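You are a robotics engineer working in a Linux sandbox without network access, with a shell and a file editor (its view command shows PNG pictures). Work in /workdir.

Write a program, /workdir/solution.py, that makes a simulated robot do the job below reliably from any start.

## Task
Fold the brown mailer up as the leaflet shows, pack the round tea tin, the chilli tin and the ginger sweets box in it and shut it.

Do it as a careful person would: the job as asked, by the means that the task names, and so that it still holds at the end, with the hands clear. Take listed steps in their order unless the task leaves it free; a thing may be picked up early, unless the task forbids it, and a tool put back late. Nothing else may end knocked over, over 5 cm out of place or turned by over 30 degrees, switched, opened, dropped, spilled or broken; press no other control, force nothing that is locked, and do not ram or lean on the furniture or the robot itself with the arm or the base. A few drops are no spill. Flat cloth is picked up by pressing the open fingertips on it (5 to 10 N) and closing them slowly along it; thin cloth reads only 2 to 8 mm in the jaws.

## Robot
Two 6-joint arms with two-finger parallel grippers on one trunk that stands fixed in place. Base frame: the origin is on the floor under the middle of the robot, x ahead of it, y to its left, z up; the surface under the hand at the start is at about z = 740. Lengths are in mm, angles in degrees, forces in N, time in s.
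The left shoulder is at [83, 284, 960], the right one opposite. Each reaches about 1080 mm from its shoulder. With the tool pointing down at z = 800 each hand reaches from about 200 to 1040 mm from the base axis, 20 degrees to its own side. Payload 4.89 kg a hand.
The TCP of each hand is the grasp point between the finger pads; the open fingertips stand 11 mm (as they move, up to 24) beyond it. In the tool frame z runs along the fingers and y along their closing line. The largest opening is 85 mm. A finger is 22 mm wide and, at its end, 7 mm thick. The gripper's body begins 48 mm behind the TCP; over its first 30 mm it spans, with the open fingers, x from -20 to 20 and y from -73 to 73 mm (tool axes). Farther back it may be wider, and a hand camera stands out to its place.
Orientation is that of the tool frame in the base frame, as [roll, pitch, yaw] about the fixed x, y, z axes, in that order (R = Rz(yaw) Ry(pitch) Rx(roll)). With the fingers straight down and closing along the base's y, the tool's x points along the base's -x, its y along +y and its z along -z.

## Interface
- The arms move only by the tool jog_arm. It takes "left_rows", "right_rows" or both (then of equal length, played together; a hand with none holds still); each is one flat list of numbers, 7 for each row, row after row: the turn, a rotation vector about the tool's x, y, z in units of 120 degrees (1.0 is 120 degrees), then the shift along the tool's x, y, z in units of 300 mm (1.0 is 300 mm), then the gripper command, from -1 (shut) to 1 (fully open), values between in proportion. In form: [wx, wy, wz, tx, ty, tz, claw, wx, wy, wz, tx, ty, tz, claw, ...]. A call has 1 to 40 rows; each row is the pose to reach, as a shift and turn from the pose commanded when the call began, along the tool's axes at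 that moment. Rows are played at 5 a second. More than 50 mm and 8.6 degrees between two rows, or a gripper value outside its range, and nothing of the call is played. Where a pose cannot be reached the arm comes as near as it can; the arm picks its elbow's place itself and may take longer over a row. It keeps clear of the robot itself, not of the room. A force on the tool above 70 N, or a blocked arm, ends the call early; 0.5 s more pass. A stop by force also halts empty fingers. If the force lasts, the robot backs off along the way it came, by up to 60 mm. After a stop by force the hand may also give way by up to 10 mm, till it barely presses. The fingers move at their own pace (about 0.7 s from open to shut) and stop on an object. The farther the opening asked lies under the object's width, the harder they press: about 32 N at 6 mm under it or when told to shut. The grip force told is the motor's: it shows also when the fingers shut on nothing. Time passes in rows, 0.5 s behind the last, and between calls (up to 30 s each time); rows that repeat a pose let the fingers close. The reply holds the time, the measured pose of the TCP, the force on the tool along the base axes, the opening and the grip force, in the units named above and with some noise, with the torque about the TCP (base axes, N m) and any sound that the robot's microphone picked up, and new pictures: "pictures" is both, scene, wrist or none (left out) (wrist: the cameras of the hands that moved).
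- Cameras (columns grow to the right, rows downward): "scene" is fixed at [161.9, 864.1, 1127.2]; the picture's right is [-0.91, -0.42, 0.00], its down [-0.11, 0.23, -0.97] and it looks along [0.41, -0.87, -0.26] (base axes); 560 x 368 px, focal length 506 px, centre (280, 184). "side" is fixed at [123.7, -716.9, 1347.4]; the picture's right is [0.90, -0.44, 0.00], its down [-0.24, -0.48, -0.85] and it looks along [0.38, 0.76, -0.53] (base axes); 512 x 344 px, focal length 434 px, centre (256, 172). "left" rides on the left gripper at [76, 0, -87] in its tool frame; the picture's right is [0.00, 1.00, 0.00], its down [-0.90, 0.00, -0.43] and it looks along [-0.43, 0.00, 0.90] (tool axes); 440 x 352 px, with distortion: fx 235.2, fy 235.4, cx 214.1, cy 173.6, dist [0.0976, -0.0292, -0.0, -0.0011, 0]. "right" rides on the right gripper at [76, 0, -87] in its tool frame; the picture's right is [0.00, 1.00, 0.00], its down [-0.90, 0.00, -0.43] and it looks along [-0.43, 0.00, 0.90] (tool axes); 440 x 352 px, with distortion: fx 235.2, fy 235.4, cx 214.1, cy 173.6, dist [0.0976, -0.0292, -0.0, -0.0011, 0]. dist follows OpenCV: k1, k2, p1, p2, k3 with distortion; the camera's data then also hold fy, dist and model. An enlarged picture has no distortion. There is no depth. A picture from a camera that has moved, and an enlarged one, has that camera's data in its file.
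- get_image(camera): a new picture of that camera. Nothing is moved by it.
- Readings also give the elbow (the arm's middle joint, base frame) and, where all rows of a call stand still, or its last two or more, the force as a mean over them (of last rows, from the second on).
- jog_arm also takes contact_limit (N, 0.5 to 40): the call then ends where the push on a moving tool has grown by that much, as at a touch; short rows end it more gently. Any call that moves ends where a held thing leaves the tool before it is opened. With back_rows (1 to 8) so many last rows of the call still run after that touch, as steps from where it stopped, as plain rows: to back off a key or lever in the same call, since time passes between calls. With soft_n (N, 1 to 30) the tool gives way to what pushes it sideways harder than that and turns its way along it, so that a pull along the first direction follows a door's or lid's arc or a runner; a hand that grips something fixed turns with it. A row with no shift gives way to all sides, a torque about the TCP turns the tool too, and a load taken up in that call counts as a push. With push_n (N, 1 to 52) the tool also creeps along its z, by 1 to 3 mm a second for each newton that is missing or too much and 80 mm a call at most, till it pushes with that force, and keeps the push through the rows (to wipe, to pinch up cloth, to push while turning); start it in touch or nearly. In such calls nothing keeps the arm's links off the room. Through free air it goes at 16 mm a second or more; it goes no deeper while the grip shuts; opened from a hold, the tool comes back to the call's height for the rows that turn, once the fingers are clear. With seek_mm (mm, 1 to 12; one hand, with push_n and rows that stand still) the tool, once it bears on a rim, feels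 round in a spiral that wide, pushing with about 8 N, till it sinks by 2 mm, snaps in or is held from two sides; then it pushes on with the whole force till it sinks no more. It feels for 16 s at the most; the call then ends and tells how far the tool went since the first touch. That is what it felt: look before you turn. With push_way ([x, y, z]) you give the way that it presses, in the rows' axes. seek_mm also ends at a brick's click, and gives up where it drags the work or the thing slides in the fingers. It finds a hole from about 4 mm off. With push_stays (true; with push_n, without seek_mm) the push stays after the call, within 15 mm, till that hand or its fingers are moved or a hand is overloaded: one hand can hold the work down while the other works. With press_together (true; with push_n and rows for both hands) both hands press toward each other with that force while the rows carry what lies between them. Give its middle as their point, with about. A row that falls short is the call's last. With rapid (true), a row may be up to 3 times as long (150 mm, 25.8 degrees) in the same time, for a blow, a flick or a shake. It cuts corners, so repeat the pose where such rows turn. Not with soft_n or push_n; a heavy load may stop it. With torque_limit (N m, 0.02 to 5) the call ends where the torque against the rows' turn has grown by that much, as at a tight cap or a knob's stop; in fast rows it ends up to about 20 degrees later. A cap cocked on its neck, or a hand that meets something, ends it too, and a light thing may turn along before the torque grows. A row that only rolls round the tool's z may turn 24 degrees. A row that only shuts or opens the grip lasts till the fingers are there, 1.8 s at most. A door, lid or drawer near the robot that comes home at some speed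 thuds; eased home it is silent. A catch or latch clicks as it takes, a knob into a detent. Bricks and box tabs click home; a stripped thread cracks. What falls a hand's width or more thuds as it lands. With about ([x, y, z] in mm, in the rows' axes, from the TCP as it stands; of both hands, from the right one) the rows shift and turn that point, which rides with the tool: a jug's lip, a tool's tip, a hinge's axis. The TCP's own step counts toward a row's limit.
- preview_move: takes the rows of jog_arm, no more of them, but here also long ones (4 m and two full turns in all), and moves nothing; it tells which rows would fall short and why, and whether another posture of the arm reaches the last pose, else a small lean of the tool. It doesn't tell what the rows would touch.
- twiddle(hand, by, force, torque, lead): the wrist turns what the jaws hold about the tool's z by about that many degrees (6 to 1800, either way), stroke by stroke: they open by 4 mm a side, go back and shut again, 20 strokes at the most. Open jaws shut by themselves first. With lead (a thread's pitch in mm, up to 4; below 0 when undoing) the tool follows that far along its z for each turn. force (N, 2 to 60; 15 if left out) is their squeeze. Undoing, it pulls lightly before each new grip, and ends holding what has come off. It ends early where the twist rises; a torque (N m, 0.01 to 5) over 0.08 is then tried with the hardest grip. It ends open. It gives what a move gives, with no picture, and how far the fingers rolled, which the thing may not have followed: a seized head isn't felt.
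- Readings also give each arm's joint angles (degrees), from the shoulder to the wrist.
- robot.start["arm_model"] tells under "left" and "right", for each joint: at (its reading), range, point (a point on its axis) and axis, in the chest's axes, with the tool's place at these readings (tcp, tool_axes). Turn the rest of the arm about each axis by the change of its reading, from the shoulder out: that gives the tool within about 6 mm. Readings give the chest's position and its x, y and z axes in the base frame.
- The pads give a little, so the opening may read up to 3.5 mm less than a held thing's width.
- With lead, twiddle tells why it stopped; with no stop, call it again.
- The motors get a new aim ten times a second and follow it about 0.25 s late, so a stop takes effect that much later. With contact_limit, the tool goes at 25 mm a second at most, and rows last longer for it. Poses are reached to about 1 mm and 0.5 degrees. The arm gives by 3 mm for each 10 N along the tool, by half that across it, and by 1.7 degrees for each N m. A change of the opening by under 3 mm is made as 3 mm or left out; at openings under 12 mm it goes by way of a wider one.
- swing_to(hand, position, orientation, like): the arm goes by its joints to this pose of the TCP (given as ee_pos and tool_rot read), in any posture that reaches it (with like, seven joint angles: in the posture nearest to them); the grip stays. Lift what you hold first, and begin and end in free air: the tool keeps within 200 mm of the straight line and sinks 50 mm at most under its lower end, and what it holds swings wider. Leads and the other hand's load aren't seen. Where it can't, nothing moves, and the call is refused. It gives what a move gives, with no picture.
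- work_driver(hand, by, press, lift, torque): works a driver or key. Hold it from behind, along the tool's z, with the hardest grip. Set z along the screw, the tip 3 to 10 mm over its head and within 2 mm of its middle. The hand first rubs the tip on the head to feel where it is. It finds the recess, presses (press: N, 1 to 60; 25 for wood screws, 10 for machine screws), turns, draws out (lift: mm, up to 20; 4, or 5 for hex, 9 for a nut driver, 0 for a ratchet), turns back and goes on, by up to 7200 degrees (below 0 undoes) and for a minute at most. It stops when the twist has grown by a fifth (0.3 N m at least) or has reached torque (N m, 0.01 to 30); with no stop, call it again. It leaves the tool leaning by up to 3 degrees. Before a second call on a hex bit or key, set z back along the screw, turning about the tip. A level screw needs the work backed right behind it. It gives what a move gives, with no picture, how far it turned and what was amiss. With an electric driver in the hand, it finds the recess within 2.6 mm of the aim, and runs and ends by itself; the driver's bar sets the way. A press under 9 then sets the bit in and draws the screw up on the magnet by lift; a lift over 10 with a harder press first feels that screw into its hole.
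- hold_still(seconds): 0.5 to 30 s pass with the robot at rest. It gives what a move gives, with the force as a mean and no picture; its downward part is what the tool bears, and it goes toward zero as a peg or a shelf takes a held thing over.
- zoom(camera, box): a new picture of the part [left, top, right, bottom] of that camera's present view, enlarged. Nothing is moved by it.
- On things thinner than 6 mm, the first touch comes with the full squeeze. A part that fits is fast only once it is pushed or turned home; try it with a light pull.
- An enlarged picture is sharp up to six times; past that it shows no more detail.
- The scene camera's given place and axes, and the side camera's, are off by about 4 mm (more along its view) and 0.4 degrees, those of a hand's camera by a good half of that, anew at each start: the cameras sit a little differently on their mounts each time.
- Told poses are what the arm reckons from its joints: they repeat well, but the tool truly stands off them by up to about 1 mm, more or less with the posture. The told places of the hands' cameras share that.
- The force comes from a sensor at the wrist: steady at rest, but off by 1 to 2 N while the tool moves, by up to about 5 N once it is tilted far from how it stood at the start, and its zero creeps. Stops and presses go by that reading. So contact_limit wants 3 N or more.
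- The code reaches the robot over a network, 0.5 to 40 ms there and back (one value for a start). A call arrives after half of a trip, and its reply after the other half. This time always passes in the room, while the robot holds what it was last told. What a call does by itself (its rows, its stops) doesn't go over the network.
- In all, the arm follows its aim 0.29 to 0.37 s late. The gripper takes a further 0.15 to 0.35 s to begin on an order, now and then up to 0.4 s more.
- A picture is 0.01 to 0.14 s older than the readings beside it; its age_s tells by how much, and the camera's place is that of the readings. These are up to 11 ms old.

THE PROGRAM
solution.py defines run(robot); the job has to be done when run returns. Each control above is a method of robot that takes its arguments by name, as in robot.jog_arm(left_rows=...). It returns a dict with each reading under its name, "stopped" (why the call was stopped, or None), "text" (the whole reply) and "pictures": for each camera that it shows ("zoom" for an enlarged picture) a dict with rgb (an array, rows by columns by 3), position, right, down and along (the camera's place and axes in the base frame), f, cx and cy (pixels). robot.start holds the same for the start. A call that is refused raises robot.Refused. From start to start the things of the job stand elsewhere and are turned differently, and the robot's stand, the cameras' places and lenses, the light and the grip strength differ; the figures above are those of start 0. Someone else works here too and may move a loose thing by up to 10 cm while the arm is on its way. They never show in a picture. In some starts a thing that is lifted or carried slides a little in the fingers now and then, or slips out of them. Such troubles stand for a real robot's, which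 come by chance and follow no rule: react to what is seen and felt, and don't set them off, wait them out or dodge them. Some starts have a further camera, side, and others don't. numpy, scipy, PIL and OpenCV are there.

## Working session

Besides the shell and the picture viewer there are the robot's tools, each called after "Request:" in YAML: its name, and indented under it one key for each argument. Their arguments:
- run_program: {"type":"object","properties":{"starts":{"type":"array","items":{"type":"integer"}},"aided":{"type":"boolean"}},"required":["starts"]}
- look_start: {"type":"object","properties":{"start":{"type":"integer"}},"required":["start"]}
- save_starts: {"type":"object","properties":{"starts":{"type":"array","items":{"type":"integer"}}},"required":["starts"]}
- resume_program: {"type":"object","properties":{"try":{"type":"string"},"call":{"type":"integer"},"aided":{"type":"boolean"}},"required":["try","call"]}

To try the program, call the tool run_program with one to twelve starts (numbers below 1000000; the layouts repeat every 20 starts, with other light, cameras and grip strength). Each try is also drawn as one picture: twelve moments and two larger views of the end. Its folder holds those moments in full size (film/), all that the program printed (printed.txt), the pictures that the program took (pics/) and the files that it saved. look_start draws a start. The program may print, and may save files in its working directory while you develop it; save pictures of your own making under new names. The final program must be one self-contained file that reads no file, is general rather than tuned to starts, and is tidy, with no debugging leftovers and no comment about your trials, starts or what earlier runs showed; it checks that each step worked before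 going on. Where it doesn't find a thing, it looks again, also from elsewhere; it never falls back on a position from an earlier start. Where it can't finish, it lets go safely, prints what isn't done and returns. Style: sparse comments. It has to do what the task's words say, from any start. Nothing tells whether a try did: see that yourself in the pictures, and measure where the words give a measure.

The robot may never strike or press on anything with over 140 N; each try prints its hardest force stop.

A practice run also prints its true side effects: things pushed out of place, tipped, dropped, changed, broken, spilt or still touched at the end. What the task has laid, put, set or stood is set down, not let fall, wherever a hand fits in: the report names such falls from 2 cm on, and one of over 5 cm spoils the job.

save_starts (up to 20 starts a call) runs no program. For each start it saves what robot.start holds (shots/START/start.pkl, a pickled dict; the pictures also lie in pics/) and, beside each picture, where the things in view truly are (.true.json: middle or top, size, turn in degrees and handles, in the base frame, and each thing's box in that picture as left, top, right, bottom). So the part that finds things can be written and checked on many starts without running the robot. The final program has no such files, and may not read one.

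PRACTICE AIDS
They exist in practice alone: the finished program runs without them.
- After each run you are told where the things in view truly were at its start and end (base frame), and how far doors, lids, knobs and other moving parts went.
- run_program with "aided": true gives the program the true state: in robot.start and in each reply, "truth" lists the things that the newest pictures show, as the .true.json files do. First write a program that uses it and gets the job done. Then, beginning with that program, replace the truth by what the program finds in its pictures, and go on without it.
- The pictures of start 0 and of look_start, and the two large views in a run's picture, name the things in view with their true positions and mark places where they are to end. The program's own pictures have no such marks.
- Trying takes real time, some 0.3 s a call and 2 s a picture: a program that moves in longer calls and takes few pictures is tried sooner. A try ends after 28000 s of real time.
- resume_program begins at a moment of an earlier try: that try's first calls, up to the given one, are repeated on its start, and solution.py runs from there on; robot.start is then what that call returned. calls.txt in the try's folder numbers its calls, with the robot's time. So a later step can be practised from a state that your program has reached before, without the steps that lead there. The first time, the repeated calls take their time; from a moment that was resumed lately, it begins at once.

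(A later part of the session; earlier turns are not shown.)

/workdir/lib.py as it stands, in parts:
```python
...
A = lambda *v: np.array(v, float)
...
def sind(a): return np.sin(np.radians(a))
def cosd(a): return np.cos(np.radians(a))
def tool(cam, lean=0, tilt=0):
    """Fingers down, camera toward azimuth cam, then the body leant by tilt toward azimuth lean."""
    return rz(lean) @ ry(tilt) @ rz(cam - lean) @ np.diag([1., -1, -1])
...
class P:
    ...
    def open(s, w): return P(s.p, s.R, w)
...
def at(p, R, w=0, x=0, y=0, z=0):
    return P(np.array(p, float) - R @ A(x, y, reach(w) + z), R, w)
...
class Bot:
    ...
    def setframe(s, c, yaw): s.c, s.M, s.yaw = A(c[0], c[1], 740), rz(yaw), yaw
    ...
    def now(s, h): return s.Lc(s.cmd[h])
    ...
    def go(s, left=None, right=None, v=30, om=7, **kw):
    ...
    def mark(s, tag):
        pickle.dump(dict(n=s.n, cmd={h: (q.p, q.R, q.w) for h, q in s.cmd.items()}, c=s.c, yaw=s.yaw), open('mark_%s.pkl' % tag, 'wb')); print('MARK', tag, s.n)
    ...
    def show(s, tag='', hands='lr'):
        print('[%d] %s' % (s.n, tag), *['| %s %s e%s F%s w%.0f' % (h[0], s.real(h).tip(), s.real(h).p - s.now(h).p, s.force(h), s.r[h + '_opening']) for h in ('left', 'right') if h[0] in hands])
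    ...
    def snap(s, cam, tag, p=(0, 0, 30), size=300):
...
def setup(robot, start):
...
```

View /workdir/v/m.png

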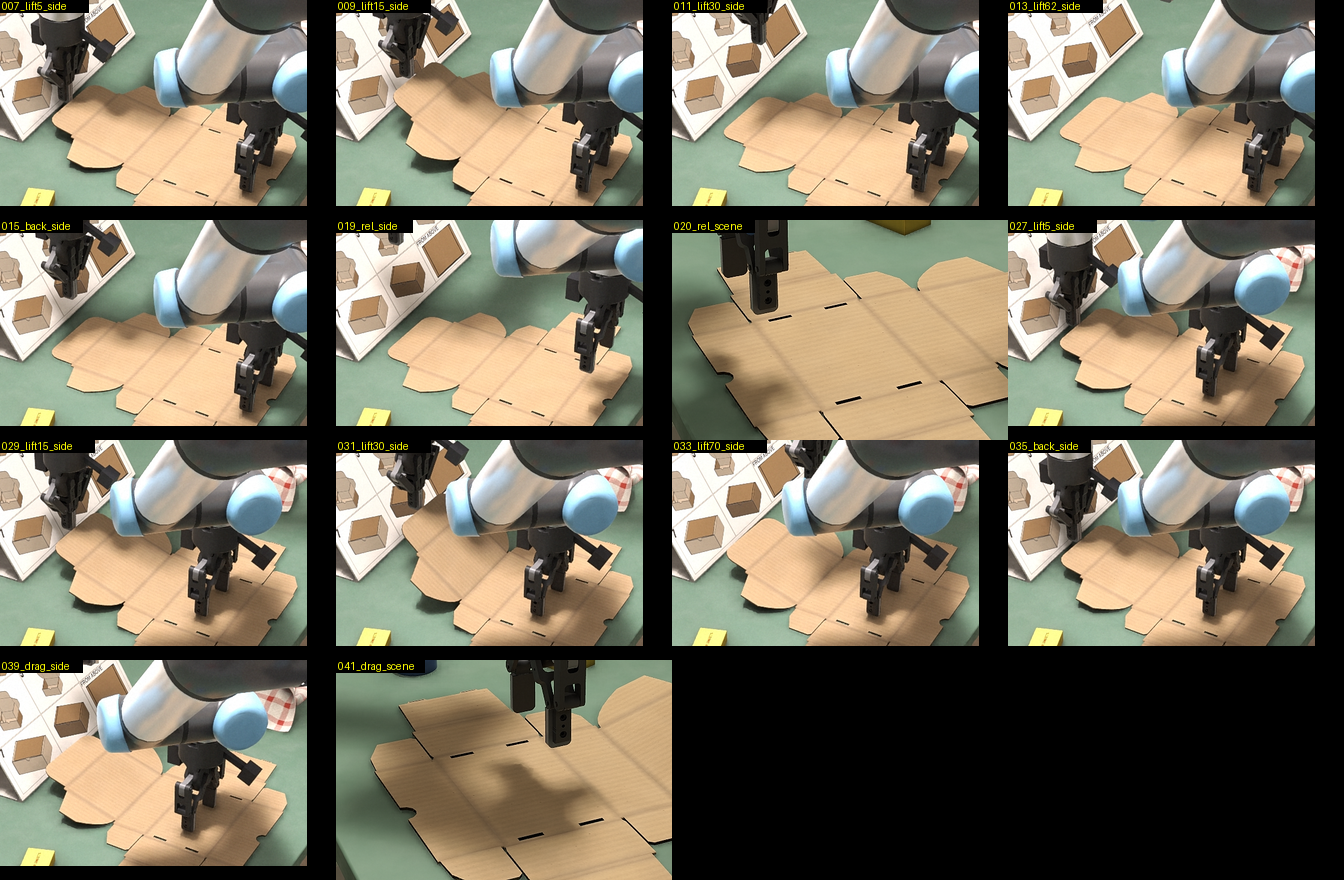

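```bash
cd /workdir; grep -l "70" runs/0*/log.txt; for r in 011 012 013; do echo == $r; cat runs/${r}_start18/exp.py | head -30; cut -c1-260 runs/${r}_start18/log.txt | head -24; done
```

```text
runs/005_start18/log.txt
runs/009_start18/log.txt
runs/012_start18/log.txt
runs/013_start18/log.txt
runs/014_start18/log.txt
runs/016_start18/log.txt
== 011
def run(robot):
    b = setup(robot, 18)
    t0 = time.time()
    H = lambda y, z, t=25: at((5, y, z), tool(90, 90, t), 85, x=11)
    F = lambda y, z: at((35, y, z), tool(-90), 0, x=-11)
    b.go(left=P((-200, 50, 200), tool(180), 85))
    b.go(left=[H(0, 150), H(0, 15)], right=[F(-120, 150), F(-120, 12)])
    b.go(left=H(0, -8), right=F(-118, 0), v=5); b.show()
    def arc(a):
        r = np.interp(a, [0, 25, 50], [53, 54, 58])
        return F(-54 - r * cosd(a) - 1.5 * sind(a), r * sind(a) - np.interp(a, [20, 70], [0, 8]))
    b.go(right=[arc(0)] * 2, v=3); b.show()
    for a0, a1 in ((0, 20), (20, 35), (35, 50), (50, 65)):
        b.go(right=[arc(a) for a in np.linspace(a0, a1, 6)] + [arc(a1)] * 2); b.show('a %s' % a1)
        b.snap('side', 'a%d' % a1, (50, -80, 20), 200)
    b.go(right=[F(-125, 30)]); b.show()
    b.snap('side', 'rel', (50, -80, 20), 200)
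    b.go(left=[H(0, 15), H(35, 15, 35)]); b.go(left=H(35, -8, 35), v=5)
    def push(a, r=50):
        if a < 80: return F(-54 - 58.7 * cosd(a) - 1.5 * sind(a), 58.7 * sind(a) - 9)
        return F(-54 - r * cosd(a) - 1.5 * sind(a), 1.5 + r * sind(a) - 1.5 * cosd(a))
    a0 = 30
    for a1 in (90, 105, 120, 130):
        b.go(right=[push(a) for a in np.arange(a0, a1, 6)] + [push(a1)] * 3); b.show('a %s' % a1)
        b.snap('side', 'a%d' % a1, (50, -80, 20), 200)
        a0 = max(a1 - 55, 10)
        b.go(right=[push(a) for a in np.arange(a1, a0, -8)] + [push(a0)]); b.show('back', 'r')
        b.snap('side', 'rel', (50, -80, 20), 200)
    b.wait(20)
    b.snap('side', 'rel', (50, -80, 20), 200)
[3]  | l [5.3 -9.7 7.4] e[0.3 0.1 10.6] F[-5.8 -7.8 27.1] w86 | r [34.8 -129.6 0.2] e[-0.2 -0.7 0.2] F[-0.2 0.0 0.5] w0
[4]  | l [6.4 -7.8 7.8] e[1.4 1.9 10.8] F[-1.0 -2.7 24.9] w86 | r [35.1 -121.4 0.1] e[0.1 -3.2 0.1] F[0.3 -8.6 2.0] w0
[5] a 20 | l [6.3 -7.7 7.7] e[1.4 2.0 10.7] F[-0.8 -2.5 24.8] w86 | r [34.8 -116.3 18.3] e[-0.2 -0.3 -0.1] F[-0.3 0.0 0.0] w0
   <6 a20> box [1.1 2.0 1.0] yaw 1 tilt 0, Router 1
[7] a 35 | l [6.3 -7.7 7.7] e[1.4 2.0 10.7] F[-0.7 -2.4 24.9] w86 | r [34.7 -111.8 29.7] e[-0.3 -0.5 0.2] F[-0.0 -0.2 0.1] w0
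   <8 a35> box [1.1 2.0 1.0] yaw 1 tilt 0, Router 1
[9] a 50 | l [6.4 -7.6 7.7] e[1.4 2.1 10.7] F[-0.6 -2.6 24.8] w86 | r [34.8 -103.9 40.1] e[-0.2 -0.5 0.4] F[-0.2 0.0 0.1] w0
   <10 a50> box [1.1 2.0 1.0] yaw 1 tilt 0, Router 1
[11] a 65 | l [6.4 -7.6 7.7] e[1.4 2.1 10.7] F[-0.5 -2.6 25.1] w86 | r [35.0 -91.5 45.4] e[0.0 -0.7 -0.0] F[-0.6 -0.5 0.5] w0
   <12 a65> box [1.1 2.0 1.0] yaw 1 tilt 0, Router 1
[13]  | l [6.4 -7.6 7.7] e[1.4 2.1 10.7] F[-1.0 -2.0 24.7] w86 | r [35.2 -136.1 29.7] e[0.2 -0.2 -0.3] F[0.0 0.4 0.6] w0
   <14 rel> box [1.1 2.0 1.0] yaw 1 tilt 0, Router 1
[17] a 90 | l [5.1 26.4 9.1] e[0.1 0.2 10.7] F[-4.2 -7.6 27.8] w86 | r [35.1 -67.5 52.0] e[0.1 -1.0 0.5] F[0.1 -0.9 0.1] w0
   <18 a90> box [1.1 2.0 1.0] yaw 1 tilt 0, Router 1
[19] back | r [34.6 -114.5 25.0] e[-0.4 -0.6 0.3] F[0.1 -0.0 0.8] w0
   <20 rel> box [1.1 2.0 1.0] yaw 1 tilt 0, Router 1
[21] a 105 | l [5.3 26.6 9.1] e[0.3 0.4 10.7] F[-3.7 -7.2 27.7] w86 | r [34.3 -53.7 50.4] e[-0.7 -0.3 0.2] F[-0.4 -0.3 0.3] w0
   <22 a105> box [1.1 2.0 1.0] yaw 1 tilt 0, Router 1
[23] back | r [34.8 -104.0 36.3] e[-0.2 -0.2 0.3] F[-0.2 0.0 0.6] w0
   <24 rel> box [1.1 2.0 1.0] yaw 1 tilt 0, Router 1
[25] a 120 | l [5.4 26.8 9.1] e[0.4 0.6 10.7] F[-3.3 -6.6 27.4] w86 | r [35.2 -41.8 45.8] e[0.2 -0.6 0.2] F[0.1 0.4 0.1] w0
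   <26 a120> box [1.1 3.0 1.0] yaw 1 tilt 0, Router 1
[27] back | r [34.8 -91.6 44.2] e[-0.2 -0.5 -0.0] F[0.2 -0.1 0.2] w0
   <28 rel> box [1.1 3.0 1.0] yaw 1 tilt 0, Router 1
== 012
def run(robot):
    b = setup(robot, 18)
    def probe(tag, xy, R, w, z0=0):
        pts = [(x, y) for x in (-11, 11) for y in (-w / 2 - 6.5, w / 2 + 6.5)]
        x, y = min(pts, key=lambda p: (R @ A(p[0], p[1], 0))[2])
        F = lambda z: at((xy[0], xy[1], z + z0), R, w, x=x, y=y)
        b.go(right=[F(25)] * 3 + [F(4)] * 3)
        b.go(right=F(-8), v=1, contact_limit=3)
        z1 = b.real('right').open(w).tip(x, y)[2]
        f0 = b.force('right')
        b.go(right=[b.now('right') + A(0, 0, -2)] * 3)
        print(tag, 'corner z %.2f' % z1, 'pressed %.2f' % b.real('right').open(w).tip(x, y)[2], b.force('right') - f0)
        b.go(right=F(25))
    xy = (190, 130)
    b.go(right=P((190, 130, 150), tool(-90), 0))
    probe('vert', xy, tool(-90), 0)
    probe('card', (120, 0), tool(-90), 0)
    for t in (10, 25, 45): probe('about x %d' % t, xy, tool(-90, 0, t), 0)
    for t in (25, 45): probe('about y %d' % t, xy, tool(-90, 90, t), 0)
    probe('open vert', xy, tool(-90), 85)
    probe('half vert', xy, tool(-90), 40)
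    for t in (10, 25): probe('open about x %d' % t, xy, tool(-90, 0, t), 40)
    b.go(right=P((190, 130, 150), tool(-90), 0))
    # reach limits near the robot
    b.setframe((0, 0), -90)
    for h, y0 in (('right', 150), ('right', 300), ('left', 100)):
        for cam, lean, tilt in ((-90, 0, 0), (0, 0, 0), (180, 0, 0), (0, -90, 20), (0, -90, 40), (180, 0, 45), (-90, 0, 45)):
            if h == 'left' and lean == 0: cam, lean = 180 - cam, 180
            a = at((y0, 500, 0), tool(cam, lean, tilt), 0)
            seq = [b.W(a + A(0, 0, 150))] + [b.W(a + A(0, -10 * i, 0)) for i in range(39)]
vert corner z -0.27 pressed -0.27 [-0.5 -1.4 4.4]
card corner z 2.93 pressed 2.81 [0.6 -1.3 4.9]
about x 10 corner z -0.39 pressed -0.39 [-0.5 -0.8 4.5]
about x 25 corner z -0.94 pressed -1.03 [0.0 -1.7 4.5]
about x 45 corner z -1.11 pressed -1.27 [-0.4 -1.4 5.8]
about y 25 corner z 0.08 pressed -0.02 [0.8 -1.2 5.6]
about y 45 corner z 0.08 pressed 0.00 [-0.1 -1.5 5.4]
open vert corner z 2.78 pressed 2.12 [0.4 -1.0 3.2]
half vert corner z 0.34 pressed 0.24 [0.4 -1.0 4.0]
open about x 10 corner z -0.20 pressed -0.36 [-0.5 -1.0 4.5]
open about x 25 corner z -0.43 pressed -0.80 [1.3 -0.8 3.8]
right 150 -90 0 0 right hand would fall short: row 35, 36, 37, 38, 39, 40 (row 35: the arm would meet the robot's body; short by 9.0 mm and 0.0 degrees; no clear posture reaches the last pose from here)
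right 150 0 0 0 right hand would fall short: row 32, 33, 34, 35, 36, 37, 38, 39, 40 (row 32: the arm would meet the robot's body; short by 4.0 mm and 0.0 degrees; no clear posture reaches the last pose from here)
right 150 180 0 0 right hand would fall short: row 32, 33, 34, 35, 36, 37, 38, 39, 40 (row 32: the arm would meet the robot's body; short by 4.0 mm and 0.0 degrees; no clear posture reaches the last pose from here)
right 150 0 -90 20 right hand would fall short: row 28, 29, 30, 31, 32, 33, 34, 35, 36, 37, 38, 39, 40 (row 28: the arm would meet the robot's body; short by 10.0 mm and 0.0 degrees; no clear posture reaches the last pose from here)
right 150 0 -90 40 right hand would fall short: row 24, 25, 26, 27, 28, 29, 30, 31, 32, 33, 34, 35, 36, 37, 38, 39, 40 (row 24: the arm would meet the robot's body; short by 5.0 mm and 0.0 degrees; no clear posture reaches the last pose from here)
right 150 180 0 45 right hand would fall short: row 20, 21, 22, 23, 24, 25, 26, 27, 28, 29, 30, 31, 32, 33, 34, 35, 36, 37, 38, 39, 40 (row 20: the arm would meet the robot's body; short by 9.0 mm and 0.0 degrees; no clear posture reaches the last p
right 150 -90 0 45 right hand would fall short: row 20, 21, 22, 23, 24, 25, 26, 27, 28, 29, 30, 31, 32, 33, 34, 35, 36, 37, 38, 39, 40 (row 20: the arm would meet the robot's body; short by 9.0 mm and 0.0 degrees; no clear posture reaches the last p
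right 300 -90 0 0 right hand would fall short: row 22, 23, 24, 25, 26, 27, 28, 29, 30, 31, 32, 33, 34, 35, 36, 37, 38, 39, 40 (row 22: the arm would meet the robot's body; short by 8.0 mm and 0.0 degrees; no clear posture reaches the last pose from
right 300 0 0 0 right hand would fall short: row 22, 23, 24, 25, 26, 27, 28, 29, 30, 31, 32, 33, 34, 35, 36, 37, 38, 39, 40 (row 22: the arm would meet the robot's body; short by 8.0 mm and 0.0 degrees; no clear posture reaches the last pose from
right 300 180 0 0 right hand would fall short: row 22, 23, 24, 25, 26, 27, 28, 29, 30, 31, 32, 33, 34, 35, 36, 37, 38, 39, 40 (row 22: the arm would meet the robot's body; short by 8.0 mm and 0.0 degrees; no clear posture reaches the last pose from
right 300 0 -90 20 right hand would fall short: row 12, 13, 14, 15, 16, 17, 18, 19, 20, 21, 22, 23, 24, 25, 26, 27, 28, 29, 30, 31, 32, 33, 34, 35, 36, 37, 38, 39, 40 (row 12: the arm would meet the robot's body; short by 5.0 mm and 0.0 degrees; no 
right 300 0 -90 40 right hand would fall short: row 5, 6, 7, 8, 9, 10, 11, 12, 13, 14, 15, 16, 17, 18, 19, 20, 21, 22, 23, 24, 25, 26, 27, 28, 29, 30, 31, 32, 33, 34, 35, 36, 37, 38, 39, 40 (row 5: the arm would meet the robot's body; short by 5.0 m
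right 300 180 0 45 right hand would fall short: row 21, 22, 23, 24, 25, 26, 27, 28, 29, 30, 31, 32, 33, 34, 35, 36, 37, 38, 39, 40 (row 21: the arm would meet the robot's body; short by 10.0 mm and 0.0 degrees; no clear posture reaches the last pose
== 013
def run(robot):
    b = setup(robot, 18)
    t0 = time.time()
    H = lambda y, z, t=25: at((15, y, z), tool(90, 90, t), 85, x=11)
    F = lambda y, z: at((25, y, z), tool(-90), 0, x=-11)
    b.go(left=P((-200, 50, 200), tool(180), 85))
    b.go(left=[H(5, 150), H(5, 15)], right=[F(-120, 150), F(-120, 12)])
    b.go(left=H(5, -11), right=F(-118, -1), v=5); b.show()
    def arc(a):
        return F(-54 + 3 - 52 * cosd(a) - 1.0 * sind(a), 1.5 + 52 * sind(a) - np.interp(a, [0, 10], [2.5, 0]))
    b.go(right=[arc(0)] * 2, v=3); b.show()
    for a0, a1 in ((0, 8), (8, 16), (16, 24), (24, 35), (35, 50), (50, 65)):
        b.go(right=[arc(a) for a in np.linspace(a0, a1, 6)] + [arc(a1)] * 2); b.show('a %s' % a1)
        b.snap('side', 'a%d' % a1, (50, -80, 20), 200)
    b.go(right=[F(-90, 65), F(-125, 50)]); b.show()
    b.snap('side', 'rel', (50, -80, 20), 200)
    if b.truth['brown mailer front wall']['now'] < 15: return
    b.go(left=[H(5, 15), H(35, 15, 35)], right=F(-125, 15)); b.go(left=H(35, -8, 35), v=5)
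    def push(a, r=50):
        if a < 80: return F(-52 - 58.7 * cosd(a) - 1.5 * sind(a), 58.7 * sind(a) - 9)
        return F(-52 - r * cosd(a) - 1.5 * sind(a), 1.5 + r * sind(a) - 1.5 * cosd(a))
    a0 = 30
    for a1 in (90, 105, 120, 130):
        b.go(right=[push(a) for a in np.arange(a0, a1, 6)] + [push(a1)] * 3); b.show('a %s' % a1)
        b.snap('side', 'a%d' % a1, (50, -80, 20), 200)
        a0 = max(a1 - 55, 10)
        b.go(right=[push(a) for a in np.arange(a1, a0, -8)] + [push(a0)]); b.show('back', 'r')
        b.snap('side', 'rel', (50, -80, 20), 200)
    b.wait(20)
    b.snap('side', 'rel', (50, -80, 20), 200)
[3]  | l [15.2 -4.3 7.4] e[0.2 0.6 13.6] F[-7.0 -9.4 33.4] w86 | r [25.1 -129.9 -0.1] e[0.1 -0.9 0.9] F[0.0 -1.9 2.9] w0
  [4] ['stops so far: 1, the hardest at 70 N', 'stopped in row 6 (left hand): the force on the tool passed its limit at 70 N (the readings are from after the stop)']
[4]  | l [15.8 -2.2 8.1] e[0.0 0.0 0.0] F[1.2 0.1 0.9] w85 | r [25.0 -121.8 -0.0] e[0.0 0.0 0.0] F[0.5 0.2 3.8] w0
  [5] ['stops so far: 2, the hardest at 70 N', 'stopped in row 3 (right hand): the force on the tool passed its limit at 70 N (the readings are from after the stop)']
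[5] a 8 | l [16.2 -3.1 8.1] e[0.0 0.0 0.0] F[1.0 -0.4 -0.1] w85 | r [25.6 -118.7 0.1] e[0.0 0.0 0.0] F[-0.3 -0.3 0.9] w0
   <6 a8> box [0.2 5.0 1.0] yaw 1 tilt 0
  [7] ['stops so far: 2, the hardest at 70 N']
[7] a 16 | l [16.2 -3.0 8.2] e[0.0 0.1 0.1] F[0.9 -0.6 -0.7] w85 | r [25.5 -112.5 16.1] e[0.5 -0.2 0.2] F[0.0 0.3 -0.3] w0
   <8 a16> box [0.3 7.0 1.0] yaw 1 tilt 0
  [9] ['stops so far: 2, the hardest at 70 N']
[9] a 24 | l [16.2 -3.0 8.2] e[0.0 0.1 0.1] F[1.1 -0.4 -0.5] w85 | r [25.4 -110.2 22.0] e[0.3 -0.2 -0.7] F[0.2 0.2 0.1] w0
   <10 a24> box [0.3 7.0 1.0] yaw 1 tilt 0
  [11] ['stops so far: 2, the hardest at 70 N']
[11] a 35 | l [16.2 -3.0 8.2] e[0.0 0.1 0.1] F[1.2 -0.6 -0.7] w85 | r [25.5 -105.7 30.7] e[0.4 -0.4 -0.7] F[-0.5 -0.3 -0.3] w0
   <12 a35> box [0.3 7.0 1.0] yaw 1 tilt 0
  [13] ['stops so far: 2, the hardest at 70 N']
[13] a 50 | l [16.2 -3.0 8.2] e[0.0 0.1 0.1] F[0.9 -0.5 -0.4] w85 | r [24.6 -96.0 41.5] e[-0.4 0.3 0.1] F[-0.1 0.1 -0.1] w0
   <14 a50> box [0.3 7.0 1.0] yaw 1 tilt 0
  [15] ['stops so far: 2, the hardest at 70 N']
[15] a 65 | l [16.2 -3.0 8.2] e[0.0 0.1 0.1] F[0.8 -0.5 -0.6] w85 | r [25.5 -84.5 48.4] e[0.5 0.5 -0.3] F[-0.6 -0.4 0.0] w0
   <16 a65> box [0.3 7.0 1.0] yaw 1 tilt 0
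  [17] ['stops so far: 2, the hardest at 70 N']
[17]  | l [16.3 -3.2 8.2] e[0.1 -0.0 0.1] F[1.1 -0.6 -0.2] w85 | r [24.5 -136.0 50.1] e[-0.5 0.0 0.1] F[0.1 -0.2 0.0] w0
   <18 rel> box [0.3 7.0 1.0] yaw 1 tilt 0
```

```bash
cd /workdir; cat > exp.py <<'EOF'
def run(robot):
    b = setup(robot, 18)
    H = lambda y, z, t=30: at((-20, y, z), tool(270, 90, t), 70, x=-11)
    F = lambda y, z: at((-22, y, z), tool(270), 0, x=-11)
    b.go(right=[H(85, 150), H(85, 14)], left=[F(-120, 200), F(-120, 12)])
    b.go(right=H(85, -5), left=F(-118, -0.3), v=5); b.show('hold')
    R = 166.7
    def arc(a, out=0):
        r = R - np.interp(a, [0, 8, 25, 50], [2.5, 3.5, 5.5, 6.5]) + out
        return F(54 - r * cosd(a), -0.3 + r * sind(a))
    b.go(left=[arc(0)] * 2, v=3); b.show('pre')
    for a0, a2 in ((0, 8), (8, 25), (25, 50), (50, 72)):
        b.go(left=[arc(a) for a in np.linspace(a0, a2, 7)[1:]], v=15); b.show('a %d' % a2)
        b.snap('scene', 'lift%d' % a2, (0, 0, 80), 400)
    b.go(left=[arc(a, np.interp(a, [25, 35, 60], [25, 6, 0])) for a in np.arange(66, 24, -6)])
    b.snap('scene', 'back', (0, 0, 80), 400)
    b.go(left=b.now('left') + A(-100, 0, 100))
    b.go(right=H(85, 30).open(80), v=4); b.go(right=H(70, 120).open(80))
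    b.snap('scene', 'rel', (0, 0, 80), 400); b.snap('side', 'rel', (0, 0, 80), 400)
    b.mark('back')
EOF
```

```text
(no output)
```

Request:
run_program:
  starts: [18]
  aided: true

```text
start 18: the program ran to its end; ended at 25 s after 18 calls; force stops 0; side effects: none; picture: runs/017_start18/film.png
truly, at the start (base frame, mm): brown mailer middle [460.0, -147.0, 741.0], turned -88.0 degrees; round tea tin middle [468.0, 153.0, 751.0], turned 128.0 degrees; brown mailer inside top [464.0, -147.0, 743.0], turned -88.0 degrees; chilli tin middle [572.0, 208.0, 752.0], turned 128.0 degrees; ginger sweets box middle [619.0, 106.0, 750.0], turned -68.0 degrees; brown mailer right back ear middle [546.0, -253.0, 741.0], turned to 0.0 degrees (shut 90.0, open 0.0); brown mailer right lid wing middle [629.0, -240.0, 741.0], turned to 0.0 degrees (shut 90.0, open 0.0); brown mailer right outer wall middle [464.0, -265.0, 741.0], turned to -0.0 degrees (shut 90.0, open 0.0); brown mailer right wall top middle [465.0, -298.0, 741.0], turned to 0.0 degrees (shut 90.0, open 0.0); brown mailer right inner wall middle [467.0, -330.0, 741.0], turned to 0.0 degrees (shut 90.0, open 0.0); brown mailer back wall middle [543.0, -144.0, 741.0], turned to -0.0 degrees (shut 90.0, open 0.0); brown mailer lid middle [625.0, -141.0, 741.0], turned to -0.0 degrees (shut 90.0, open 0.0); brown mailer right front ear middle [382.0, -259.0, 741.0], turned to -0.0 degrees (shut 90.0, open 0.0); brown mailer tuck flap middle [703.0, -138.0, 741.0], turned to -0.0 degrees (shut 90.0, open 0.0); brown mailer front wall middle [377.0, -150.0, 741.0], turned to 0.0 degrees (shut 90.0, open 0.0); mailer leaflet middle [864.0, -226.0, 873.0], turned -85.0 degrees
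truly, at the end (base frame, mm): brown mailer middle [469.0, -147.0, 767.0], turned -88.0 degrees; round tea tin middle [468.0, 153.0, 751.0], turned 128.0 degrees; brown mailer inside top [473.0, -147.0, 766.0], turned -88.0 degrees; chilli tin middle [572.0, 208.0, 752.0], turned 128.0 degrees; ginger sweets box middle [619.0, 106.0, 750.0], turned -68.0 degrees; brown mailer back wall middle [546.0, -144.0, 742.0], turned to 27.4 degrees (shut 90.0, open 0.0); brown mailer front wall middle [395.0, -150.0, 806.0], turned to 1.3 degrees (shut 90.0, open 0.0); brown mailer left front ear middle [392.0, -41.0, 806.0], turned to -0.0 degrees (shut 90.0, open 0.0); brown mailer left outer wall middle [465.0, -29.0, 767.0], turned to 1.1 degrees (shut 90.0, open 0.0); brown mailer left back ear middle [541.0, -36.0, 742.0], turned to 0.1 degrees (shut 90.0, open 0.0); brown mailer lid middle [628.0, -141.0, 742.0], turned to 0.4 degrees (shut 90.0, open 0.0); brown mailer left wall top middle [464.0, 4.0, 768.0], turned to -0.0 degrees (shut 90.0, open 0.0); brown mailer left lid wing middle [625.0, -43.0, 742.0], turned to 0.2 degrees (shut 90.0, open 0.0); brown mailer right outer wall middle [473.0, -265.0, 767.0], turned to 1.1 degrees (shut 90.0, open 0.0); brown mailer right back ear middle [548.0, -253.0, 742.0], turned to 0.1 degrees (shut 90.0, open 0.0); brown mailer right front ear middle [400.0, -258.0, 806.0], turned to -0.0 degrees (shut 90.0, open 0.0)
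truly, parts that move: brown mailer right back ear turns from 90 (shut) to 0 (open) degrees: 0 at the start, 0 to 0.1 on the way, 0.1 at the end; brown mailer right lid wing turns from 90 (shut) to 0 (open) degrees: 0 at the start, 0 to 0.1 on the way, 0.1 at the end; brown mailer right outer wall turns from 90 (shut) to 0 (open) degrees: -0 at the start, -0 to 1.7 on the way, 1.1 at the end; brown mailer right wall top turns from 90 (shut) to 0 (open) degrees: 0 at the start, 0 to 0 on the way, 0 at the end; brown mailer right inner wall turns from 90 (shut) to 0 (open) degrees: 0 at the start, 0 to 0 on the way, 0 at the end; brown mailer back wall turns from 90 (shut) to 0 (open) degrees: -0 at the start, -0 to 70.2 on the way, 27.4 at the end; brown mailer lid turns from 90 (shut) to 0 (open) degrees: -0 at the start, -0 to 0.4 on the way, 0.4 at the end; brown mailer right front ear turns from 90 (shut) to 0 (open) degrees: -0 at the start, -0 to -0 on the way, -0 at the end
```

```bash
cd /workdir; ./L; ./M 4 0.6
```

```text
/workdir/runs/017_start18
[2] hold | l [-21.8 -128.5 0.2] e[0.2 0.4 0.5] F[-0.0 -1.0 2.4] w0 | r [-20.4 75.8 8.2] e[-0.4 0.2 7.3] F[0.1 -3.9 23.0] w71
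[3] pre | l [-22.0 -123.4 0.3] e[0.0 -2.1 0.6] F[-1.2 -6.8 4.1] w0 | r [-20.4 76.4 8.2] e[-0.5 0.7 7.3] F[-0.1 -2.1 22.3] w72
[4] a 8 | l [-22.5 -121.1 21.0] e[-0.4 -2.3 -1.4] F[0.0 -6.9 0.1] w0 | r [-20.2 77.2 8.1] e[-0.2 1.5 7.2] F[-0.8 0.6 21.6] w72
   <5 lift8> box [0.1 2.0 8.0] yaw -0 tilt 6, back 6, front 2, Louter 1
[6] a 25 | l [-22.5 -107.2 68.0] e[-0.4 -3.8 0.1] F[-0.1 -11.5 3.0] w0 | r [-20.0 77.6 8.2] e[-0.0 1.8 7.3] F[-0.6 2.4 21.4] w72
   <7 lift25> box [0.2 5.0 21.0] yaw -0 tilt 21, back 20, front 10, Louter 2
[8] a 50 | l [-22.1 -62.9 125.4] e[-0.0 -2.9 2.9] F[-2.5 -10.5 9.2] w0 | r [-20.3 78.5 8.0] e[-0.3 2.7 7.1] F[-0.4 4.6 21.0] w72
   <9 lift50> box [0.7 18.0 40.0] yaw -0 tilt 45, back 45, front 12, Louter 2
[10] a 72 | l [-22.2 -6.6 151.5] e[-0.2 -0.1 -0.6] F[-0.2 -1.3 0.4] w0 | r [-20.2 78.9 8.0] e[-0.2 3.1 7.0] F[-0.7 4.5 21.9] w72
   <11 lift72> box [0.4 39.0 52.0] yaw -0 tilt 70, back 70, front 5, Louter 2
   <13 back> box [0.3 9.0 27.0] yaw -0 tilt 28, back 28, front 1, Louter 2
   <17 rel> box [0.3 9.0 27.0] yaw -0 tilt 28, back 27, front 1, Louter 1, Router 1
   <18 rel> box [0.3 9.0 27.0] yaw -0 tilt 28, back 27, front 1, Louter 1, Router 1
MARK back 18
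```

View /workdir/v/m.png

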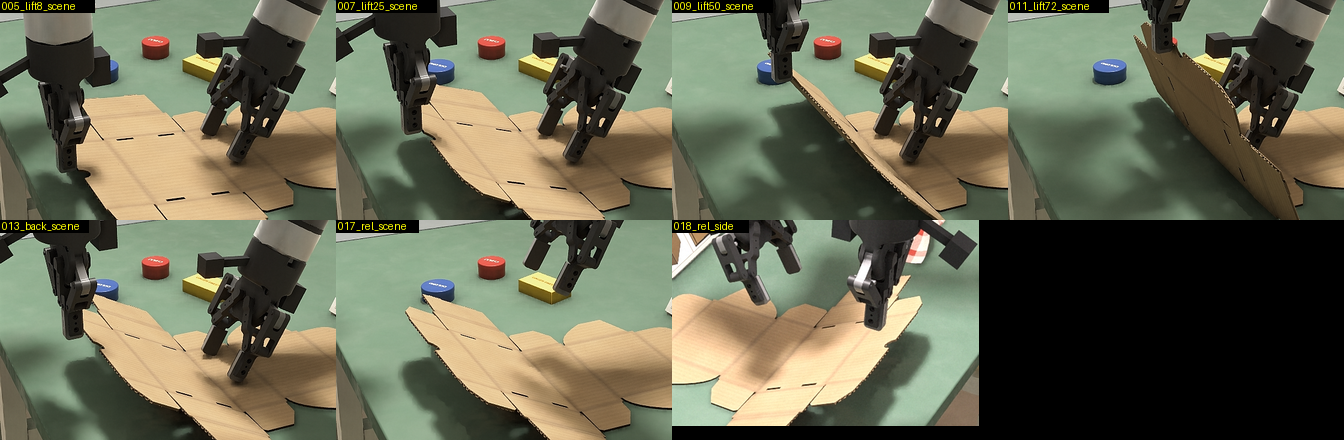

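```bash
cd /workdir; cat >> lib.py <<'EOF'
def relocate(b, cam='scene', tag='loc'):
    b.snap(cam, tag, (0, 0, 40), 420)
    t = b.truth['brown mailer']; ax = [v for k, v in b.truth.items() if k.endswith(('front wall', 'back wall'))]
    yaw = t['yaw'] + 180 * round((b.yaw - t['yaw']) / 180)
    b.setframe(t['centre'], yaw)
def ang(b, name): return b.truth['brown mailer ' + name]['now']
EOF
cat > steps.py <<'EOF'
def start_walls(b):
    H = lambda y, z, t=30: at((25, y, z), tool(270, 90, t), 70, x=-11)
    F = lambda y, z: at((-22, y, z), tool(270), 0, x=-11)
    b.go(right=[H(90, 150), H(90, 14)], left=[F(-120, 200), F(-120, 12)])
    b.go(right=H(90, -5), left=F(-118, -0.3), v=5)
    R = 166.7
    def arc(a, out=0):
        r = R - np.interp(a, [0, 8, 25, 50, 80], [2.5, 3.5, 4.5, 6, 14]) + out
        return F(54 - r * cosd(a), -0.3 + r * sind(a))
    b.go(left=[arc(0)] * 2, v=3); b.show('pre')
    b.go(left=[arc(a) for a in np.arange(2, 81, 3)], v=15); b.show('up')
    b.go(left=[arc(a, np.interp(a, [25, 35, 70], [25, 8, 0])) for a in np.arange(74, 24, -6)])
    b.snap('scene', 'rest', (0, 0, 80), 400)
    G = lambda y, z, w: at((-40, y, z), tool(180), w, y=-w / 2 * (tool(180)[1, 1]))
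    b.go(left=[F(-125, 160), G(-102, 160, 85), G(-102, 72, 85)])
    b.snap('scene', 'straddle', (0, 0, 80), 400)
    b.go(left=[G(56 - R * cosd(a), R * sind(a) - 24, np.interp(a, [40, 70], [85, 25])) for a in np.arange(36, 73, 4)])
    K = lambda a, w=0: at((-40, 56 - 108 * cosd(a), 1.5 + 108 * sind(a) + 34), tool(180), w)
    b.go(left=[K(70, 20)] + [K(70)] * 4); b.show('grasp')
    b.snap('scene', 'grasp', (0, 0, 80), 400)
    b.go(left=[K(a) for a in np.arange(66, 35, -5)]); b.show('36')
    b.go(right=[H(90, 20).open(78), H(90, 20).open(78) + A(0, 50, 100), at((200, 0, 200), tool(0, 0, 20), 70)])
    b.go(left=[K(a) for a in np.arange(30, -1, -5)]); b.show('flat')
    b.snap('scene', 'flat', (0, 0, 80), 400)
    b.go(left=[K(0) + A(0, 0, 1), K(0) + A(10, 10, 1), K(0) + A(10, 10, 0)])
    Q = lambda t, w=0, r=34: at((-30, -42 - r * sind(t), 1.5 + r * cosd(t)), tool(180, 270, t), w)
    b.go(left=[Q(t) for t in (10, 20, 30, 40)])
    b.go(left=[Q(40, 30)] * 4 + [Q(40, 30, 90), at((-30, -60, 250), tool(270), 0)])
    relocate(b)
def hold_side(b, h, z=-5):
    s = 1 if h == 'right' else -1; az = 90 - 90 * s
    H = lambda z: at((s * 185, 0, z), tool(az, az, 20), 70, x=11)
    b.go(**{h: [H(120), H(14)]}); b.go(**{h: H(z)}, v=5)
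def back_over(b, top):
    F = lambda y, z: at((30, y, z), tool(270), 0, x=11)
    def push(a):
        if a < 90: return F(54 + 216 * cosd(a) + 1.5, 216 * sind(a) - 22)
        r = np.interp(a, [90, 140], [194, 130])
        return F(54 + r * cosd(a) + 1.5 * sind(a), 1.5 + r * sind(a) - 1.5 * cosd(a))
    b.go(left=[F(255, 260), F(255, 85), push(30)])
    b.go(left=[push(a) for a in np.arange(34, top, 4)] + [push(top)] * 2); b.show('top')
    b.snap('scene', 'over', (0, 0, 40), 400)
    b.go(left=[push(a) for a in np.arange(top - 6, 62, -6)])
    b.go(left=b.now('left') + A(0, 0, 100))
    b.snap('scene', 'rel', (0, 0, 80), 400)
def front_over(b, top):
    F = lambda y, z: at((55, y, z), tool(270), 0, x=-11)
    def push(a, r=47):
        if a < 90: return F(-54 - 58.7 * cosd(a) - 1.5 * sind(a), 58.7 * sind(a) - np.interp(a, [45, 90], [8, 12]))
        return F(-54 - r * cosd(a) - 1.5 * sind(a), 1.5 + r * sind(a) - 1.5 * cosd(a))
    b.go(left=[F(-115, 280), F(-115, 18), push(28)])
    b.go(left=[push(a) for a in np.arange(34, top, 6)] + [push(top)] * 2); b.show('top')
    b.snap('scene', 'over', (0, 0, 40), 300)
    b.go(left=[push(a) for a in np.arange(top - 8, 55, -8)])
    b.go(left=b.now('left') + A(0, -10, 100))
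    b.snap('scene', 'rel', (0, 0, 80), 400)
EOF
cat > solution.py <<'EOF'
def run(robot):
    g = {}
    for f in ('lib.py', 'steps.py', 'exp.py'):
        src = open('/workdir/' + f).read()
        open(f, 'w').write(src)
        exec(compile(src, f, 'exec'), g)
    g['run'](robot)
EOF
cat > exp.py <<'EOF'
def run(robot):
    b = setup(robot, 18)
    start_walls(b); b.mark('started')
    hold_side(b, 'right')
    back_over(b, 168); b.mark('back')
    b.go(left=[b.now('left') + A(0, 0, 20), at((30, -115, 300), tool(270), 0)])
    front_over(b, 164); b.mark('front')
EOF
```

```text
(no output)
```

Request:
run_program:
  starts: [18]
  aided: true

```text
start 18: the program ran to its end; ended at 82 s after 35 calls; force stops 0; side effects: parcel right inner is still touched; picture: runs/018_start18/film.png
truly, at the start (base frame, mm): brown mailer middle [460.0, -147.0, 741.0], turned -88.0 degrees; round tea tin middle [468.0, 153.0, 751.0], turned 128.0 degrees; brown mailer inside top [464.0, -147.0, 743.0], turned -88.0 degrees; chilli tin middle [572.0, 208.0, 752.0], turned 128.0 degrees; ginger sweets box middle [619.0, 106.0, 750.0], turned -68.0 degrees; brown mailer right back ear middle [546.0, -253.0, 741.0], turned to 0.0 degrees (shut 90.0, open 0.0); brown mailer right lid wing middle [629.0, -240.0, 741.0], turned to 0.0 degrees (shut 90.0, open 0.0); brown mailer right outer wall middle [464.0, -265.0, 741.0], turned to -0.0 degrees (shut 90.0, open 0.0); brown mailer right wall top middle [465.0, -298.0, 741.0], turned to 0.0 degrees (shut 90.0, open 0.0); brown mailer right inner wall middle [467.0, -330.0, 741.0], turned to 0.0 degrees (shut 90.0, open 0.0); brown mailer back wall middle [543.0, -144.0, 741.0], turned to -0.0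 degrees (shut 90.0, open 0.0); brown mailer lid middle [625.0, -141.0, 741.0], turned to -0.0 degrees (shut 90.0, open 0.0); brown mailer right front ear middle [382.0, -259.0, 741.0], turned to -0.0 degrees (shut 90.0, open 0.0); brown mailer tuck flap middle [703.0, -138.0, 741.0], turned to -0.0 degrees (shut 90.0, open 0.0); brown mailer front wall middle [377.0, -150.0, 741.0], turned to 0.0 degrees (shut 90.0, open 0.0); mailer leaflet middle [864.0, -226.0, 873.0], turned -85.0 degrees
truly, at the end (base frame, mm): brown mailer middle [477.0, -157.0, 742.0], turned -89.0 degrees; round tea tin middle [468.0, 153.0, 751.0], turned 128.0 degrees; brown mailer inside top [481.0, -157.0, 743.0], turned -89.0 degrees; chilli tin middle [572.0, 208.0, 752.0], turned 128.0 degrees; ginger sweets box middle [619.0, 106.0, 750.0], turned -68.0 degrees; brown mailer right inner wall middle [480.0, -340.0, 741.0], turned to 0.9 degrees (shut 90.0, open 0.0); brown mailer right wall top middle [479.0, -308.0, 741.0], turned to -0.8 degrees (shut 90.0, open 0.0); brown mailer right outer wall middle [479.0, -275.0, 742.0], turned to -0.0 degrees (shut 90.0, open 0.0); brown mailer right front ear middle [415.0, -266.0, 768.0], turned to -6.8 degrees (shut 90.0, open 0.0); brown mailer right back ear middle [557.0, -264.0, 754.0], turned to 0.2 degrees (shut 90.0, open 0.0); brown mailer front wall middle [416.0, -158.0, 770.0], turned to 77.1 degrees (shut 90.0, open 0.0); brown mailer right lid wing middle [632.0, -253.0, 793.0], turned to 0.3 degrees (shut 90.0, open 0.0); brown mailer back wall middle [557.0, -156.0, 755.0], turned to 27.3 degrees (shut 90.0, open 0.0); brown mailer left front ear middle [412.0, -49.0, 768.0], turned to -6.8 degrees (shut 90.0, open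 0.0); brown mailer lid middle [630.0, -154.0, 792.0], turned to -0.4 degrees (shut 90.0, open 0.0); tea towel middle [544.0, -579.0, 760.0], its own corners [[547.0, -574.0, 741.0], [464.0, -477.0, 744.0], [607.0, -537.0, 741.0], [531.0, -739.0, 741.0]], 27% lying open
truly, parts that move: brown mailer right back ear turns from 90 (shut) to 0 (open) degrees: 0 at the start, 0 to 0.2 on the way, 0.2 at the end; brown mailer right lid wing turns from 90 (shut) to 0 (open) degrees: 0 at the start, 0 to 0.3 on the way, 0.3 at the end; brown mailer right outer wall turns from 90 (shut) to 0 (open) degrees: -0 at the start, -0.1 to 2.4 on the way, -0 at the end; brown mailer right wall top turns from 90 (shut) to 0 (open) degrees: 0 at the start, -0.8 to 0 on the way, -0.8 at the end; brown mailer right inner wall turns from 90 (shut) to 0 (open) degrees: 0 at the start, 0 to 0.9 on the way, 0.9 at the end; brown mailer back wall turns from 90 (shut) to 0 (open) degrees: -0 at the start, -0 to 73.5 on the way, 27.3 at the end; brown mailer lid turns from 90 (shut) to 0 (open) degrees: -0 at the start, -0.4 to 0.5 on the way, -0.4 at the end; brown mailer right front ear turns from 90 (shut) to 0 (open) degrees: -0 at the start, -16.9 to -0 on the way, -6.8 at the end
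```

```bash
cd /workdir; ./L; ./M 4 0.6
```

```text
/workdir/runs/018_start18
[3] pre | l [-22.3 -123.7 0.4] e[-0.3 -2.4 0.7] F[-1.0 -7.0 4.5] w0 | r [24.6 80.3 8.1] e[-0.4 -0.2 7.4] F[-0.2 -2.3 23.8] w71
[4] up | l [-22.4 16.2 150.2] e[-0.4 -0.2 0.1] F[0.1 -1.9 1.3] w0 | r [24.6 82.8 8.2] e[-0.4 2.1 7.4] F[-1.1 3.2 21.8] w71
   <6 rest> box [0.4 10.0 29.0] yaw -0 tilt 30, back 30, front 12, Router 2
  [7] ['left hand out of reach, approached as far as the arm can: row 3 (row 3: the arm would meet the other arm; short by 19.0 mm and 0.0 degrees)']
   <8 straddle> box [0.3 9.0 28.0] yaw -0 tilt 29, back 29, front 12, Router 2
[10] grasp | l [-39.6 19.2 137.2] e[0.5 0.0 0.4] F[-1.7 -0.0 -0.3] w3 | r [24.6 82.8 8.3] e[0.0 0.1 0.0] F[-1.4 2.8 22.5] w71
   <11 grasp> box [0.4 38.0 52.0] yaw -0 tilt 70, back 70, front 20, Louter 1, Router 1
[12] 36 | l [-39.6 -30.9 100.0] e[0.4 0.2 1.2] F[-1.0 0.8 2.6] w3 | r [24.7 82.7 8.3] e[0.1 -0.0 0.0] F[-0.3 2.7 22.3] w71
[14] flat | l [-39.7 -51.5 35.8] e[0.3 0.3 0.5] F[-0.0 -0.6 1.4] w3 | r [201.3 -1.3 191.5] e[1.4 -1.3 -8.3] F[1.0 -0.2 1.4] w69
   <15 flat> box [0.1 3.0 2.0] yaw -0 tilt 0, back 31, front 89, Louter 1, Router 1
   <19 loc> box [9.4 11.7 2.0] yaw -0 tilt 0, back 29, front 46
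MARK started 19
  [22] ['left hand out of reach, approached as far as the arm can: row 11 (row 11: joint 3 at its end (1 is at the shoulder); short by 13.0 mm and 0.0 degrees)']
[24] top | l [28.2 -62.2 29.8] e[-1.8 -0.4 -0.2] F[-0.1 -0.1 0.7] w0 | r [175.3 -1.0 5.7] e[0.0 0.0 0.0] F[-3.5 -3.5 42.6] w74
   <25 over> box [0.0 1.0 2.0] yaw 0 tilt 0, back 27, front 46, Rinner 1, Rtop -1
   <28 rel> box [0.0 1.0 2.0] yaw 0 tilt 0, back 27, front 46, Rinner 1, Rtop -1
MARK back 28
[31] top | l [54.6 -23.8 28.1] e[-0.4 -3.5 12.2] F[-6.8 -16.0 26.4] w0 | r [175.8 -0.4 5.9] e[0.5 0.5 0.2] F[-0.8 -0.2 41.8] w74
   <32 over> box [1.2 5.0 1.0] yaw -1 tilt 0, back 27, front 146, Lfront ear -17, Rfront ear -17, Rinner 1, Rtop -1
   <35 rel> box [1.2 5.0 2.0] yaw -1 tilt 0, back 27, front 77, Lfront ear -7, Rfront ear -7, Rinner 1, Rtop -1
MARK front 35
```

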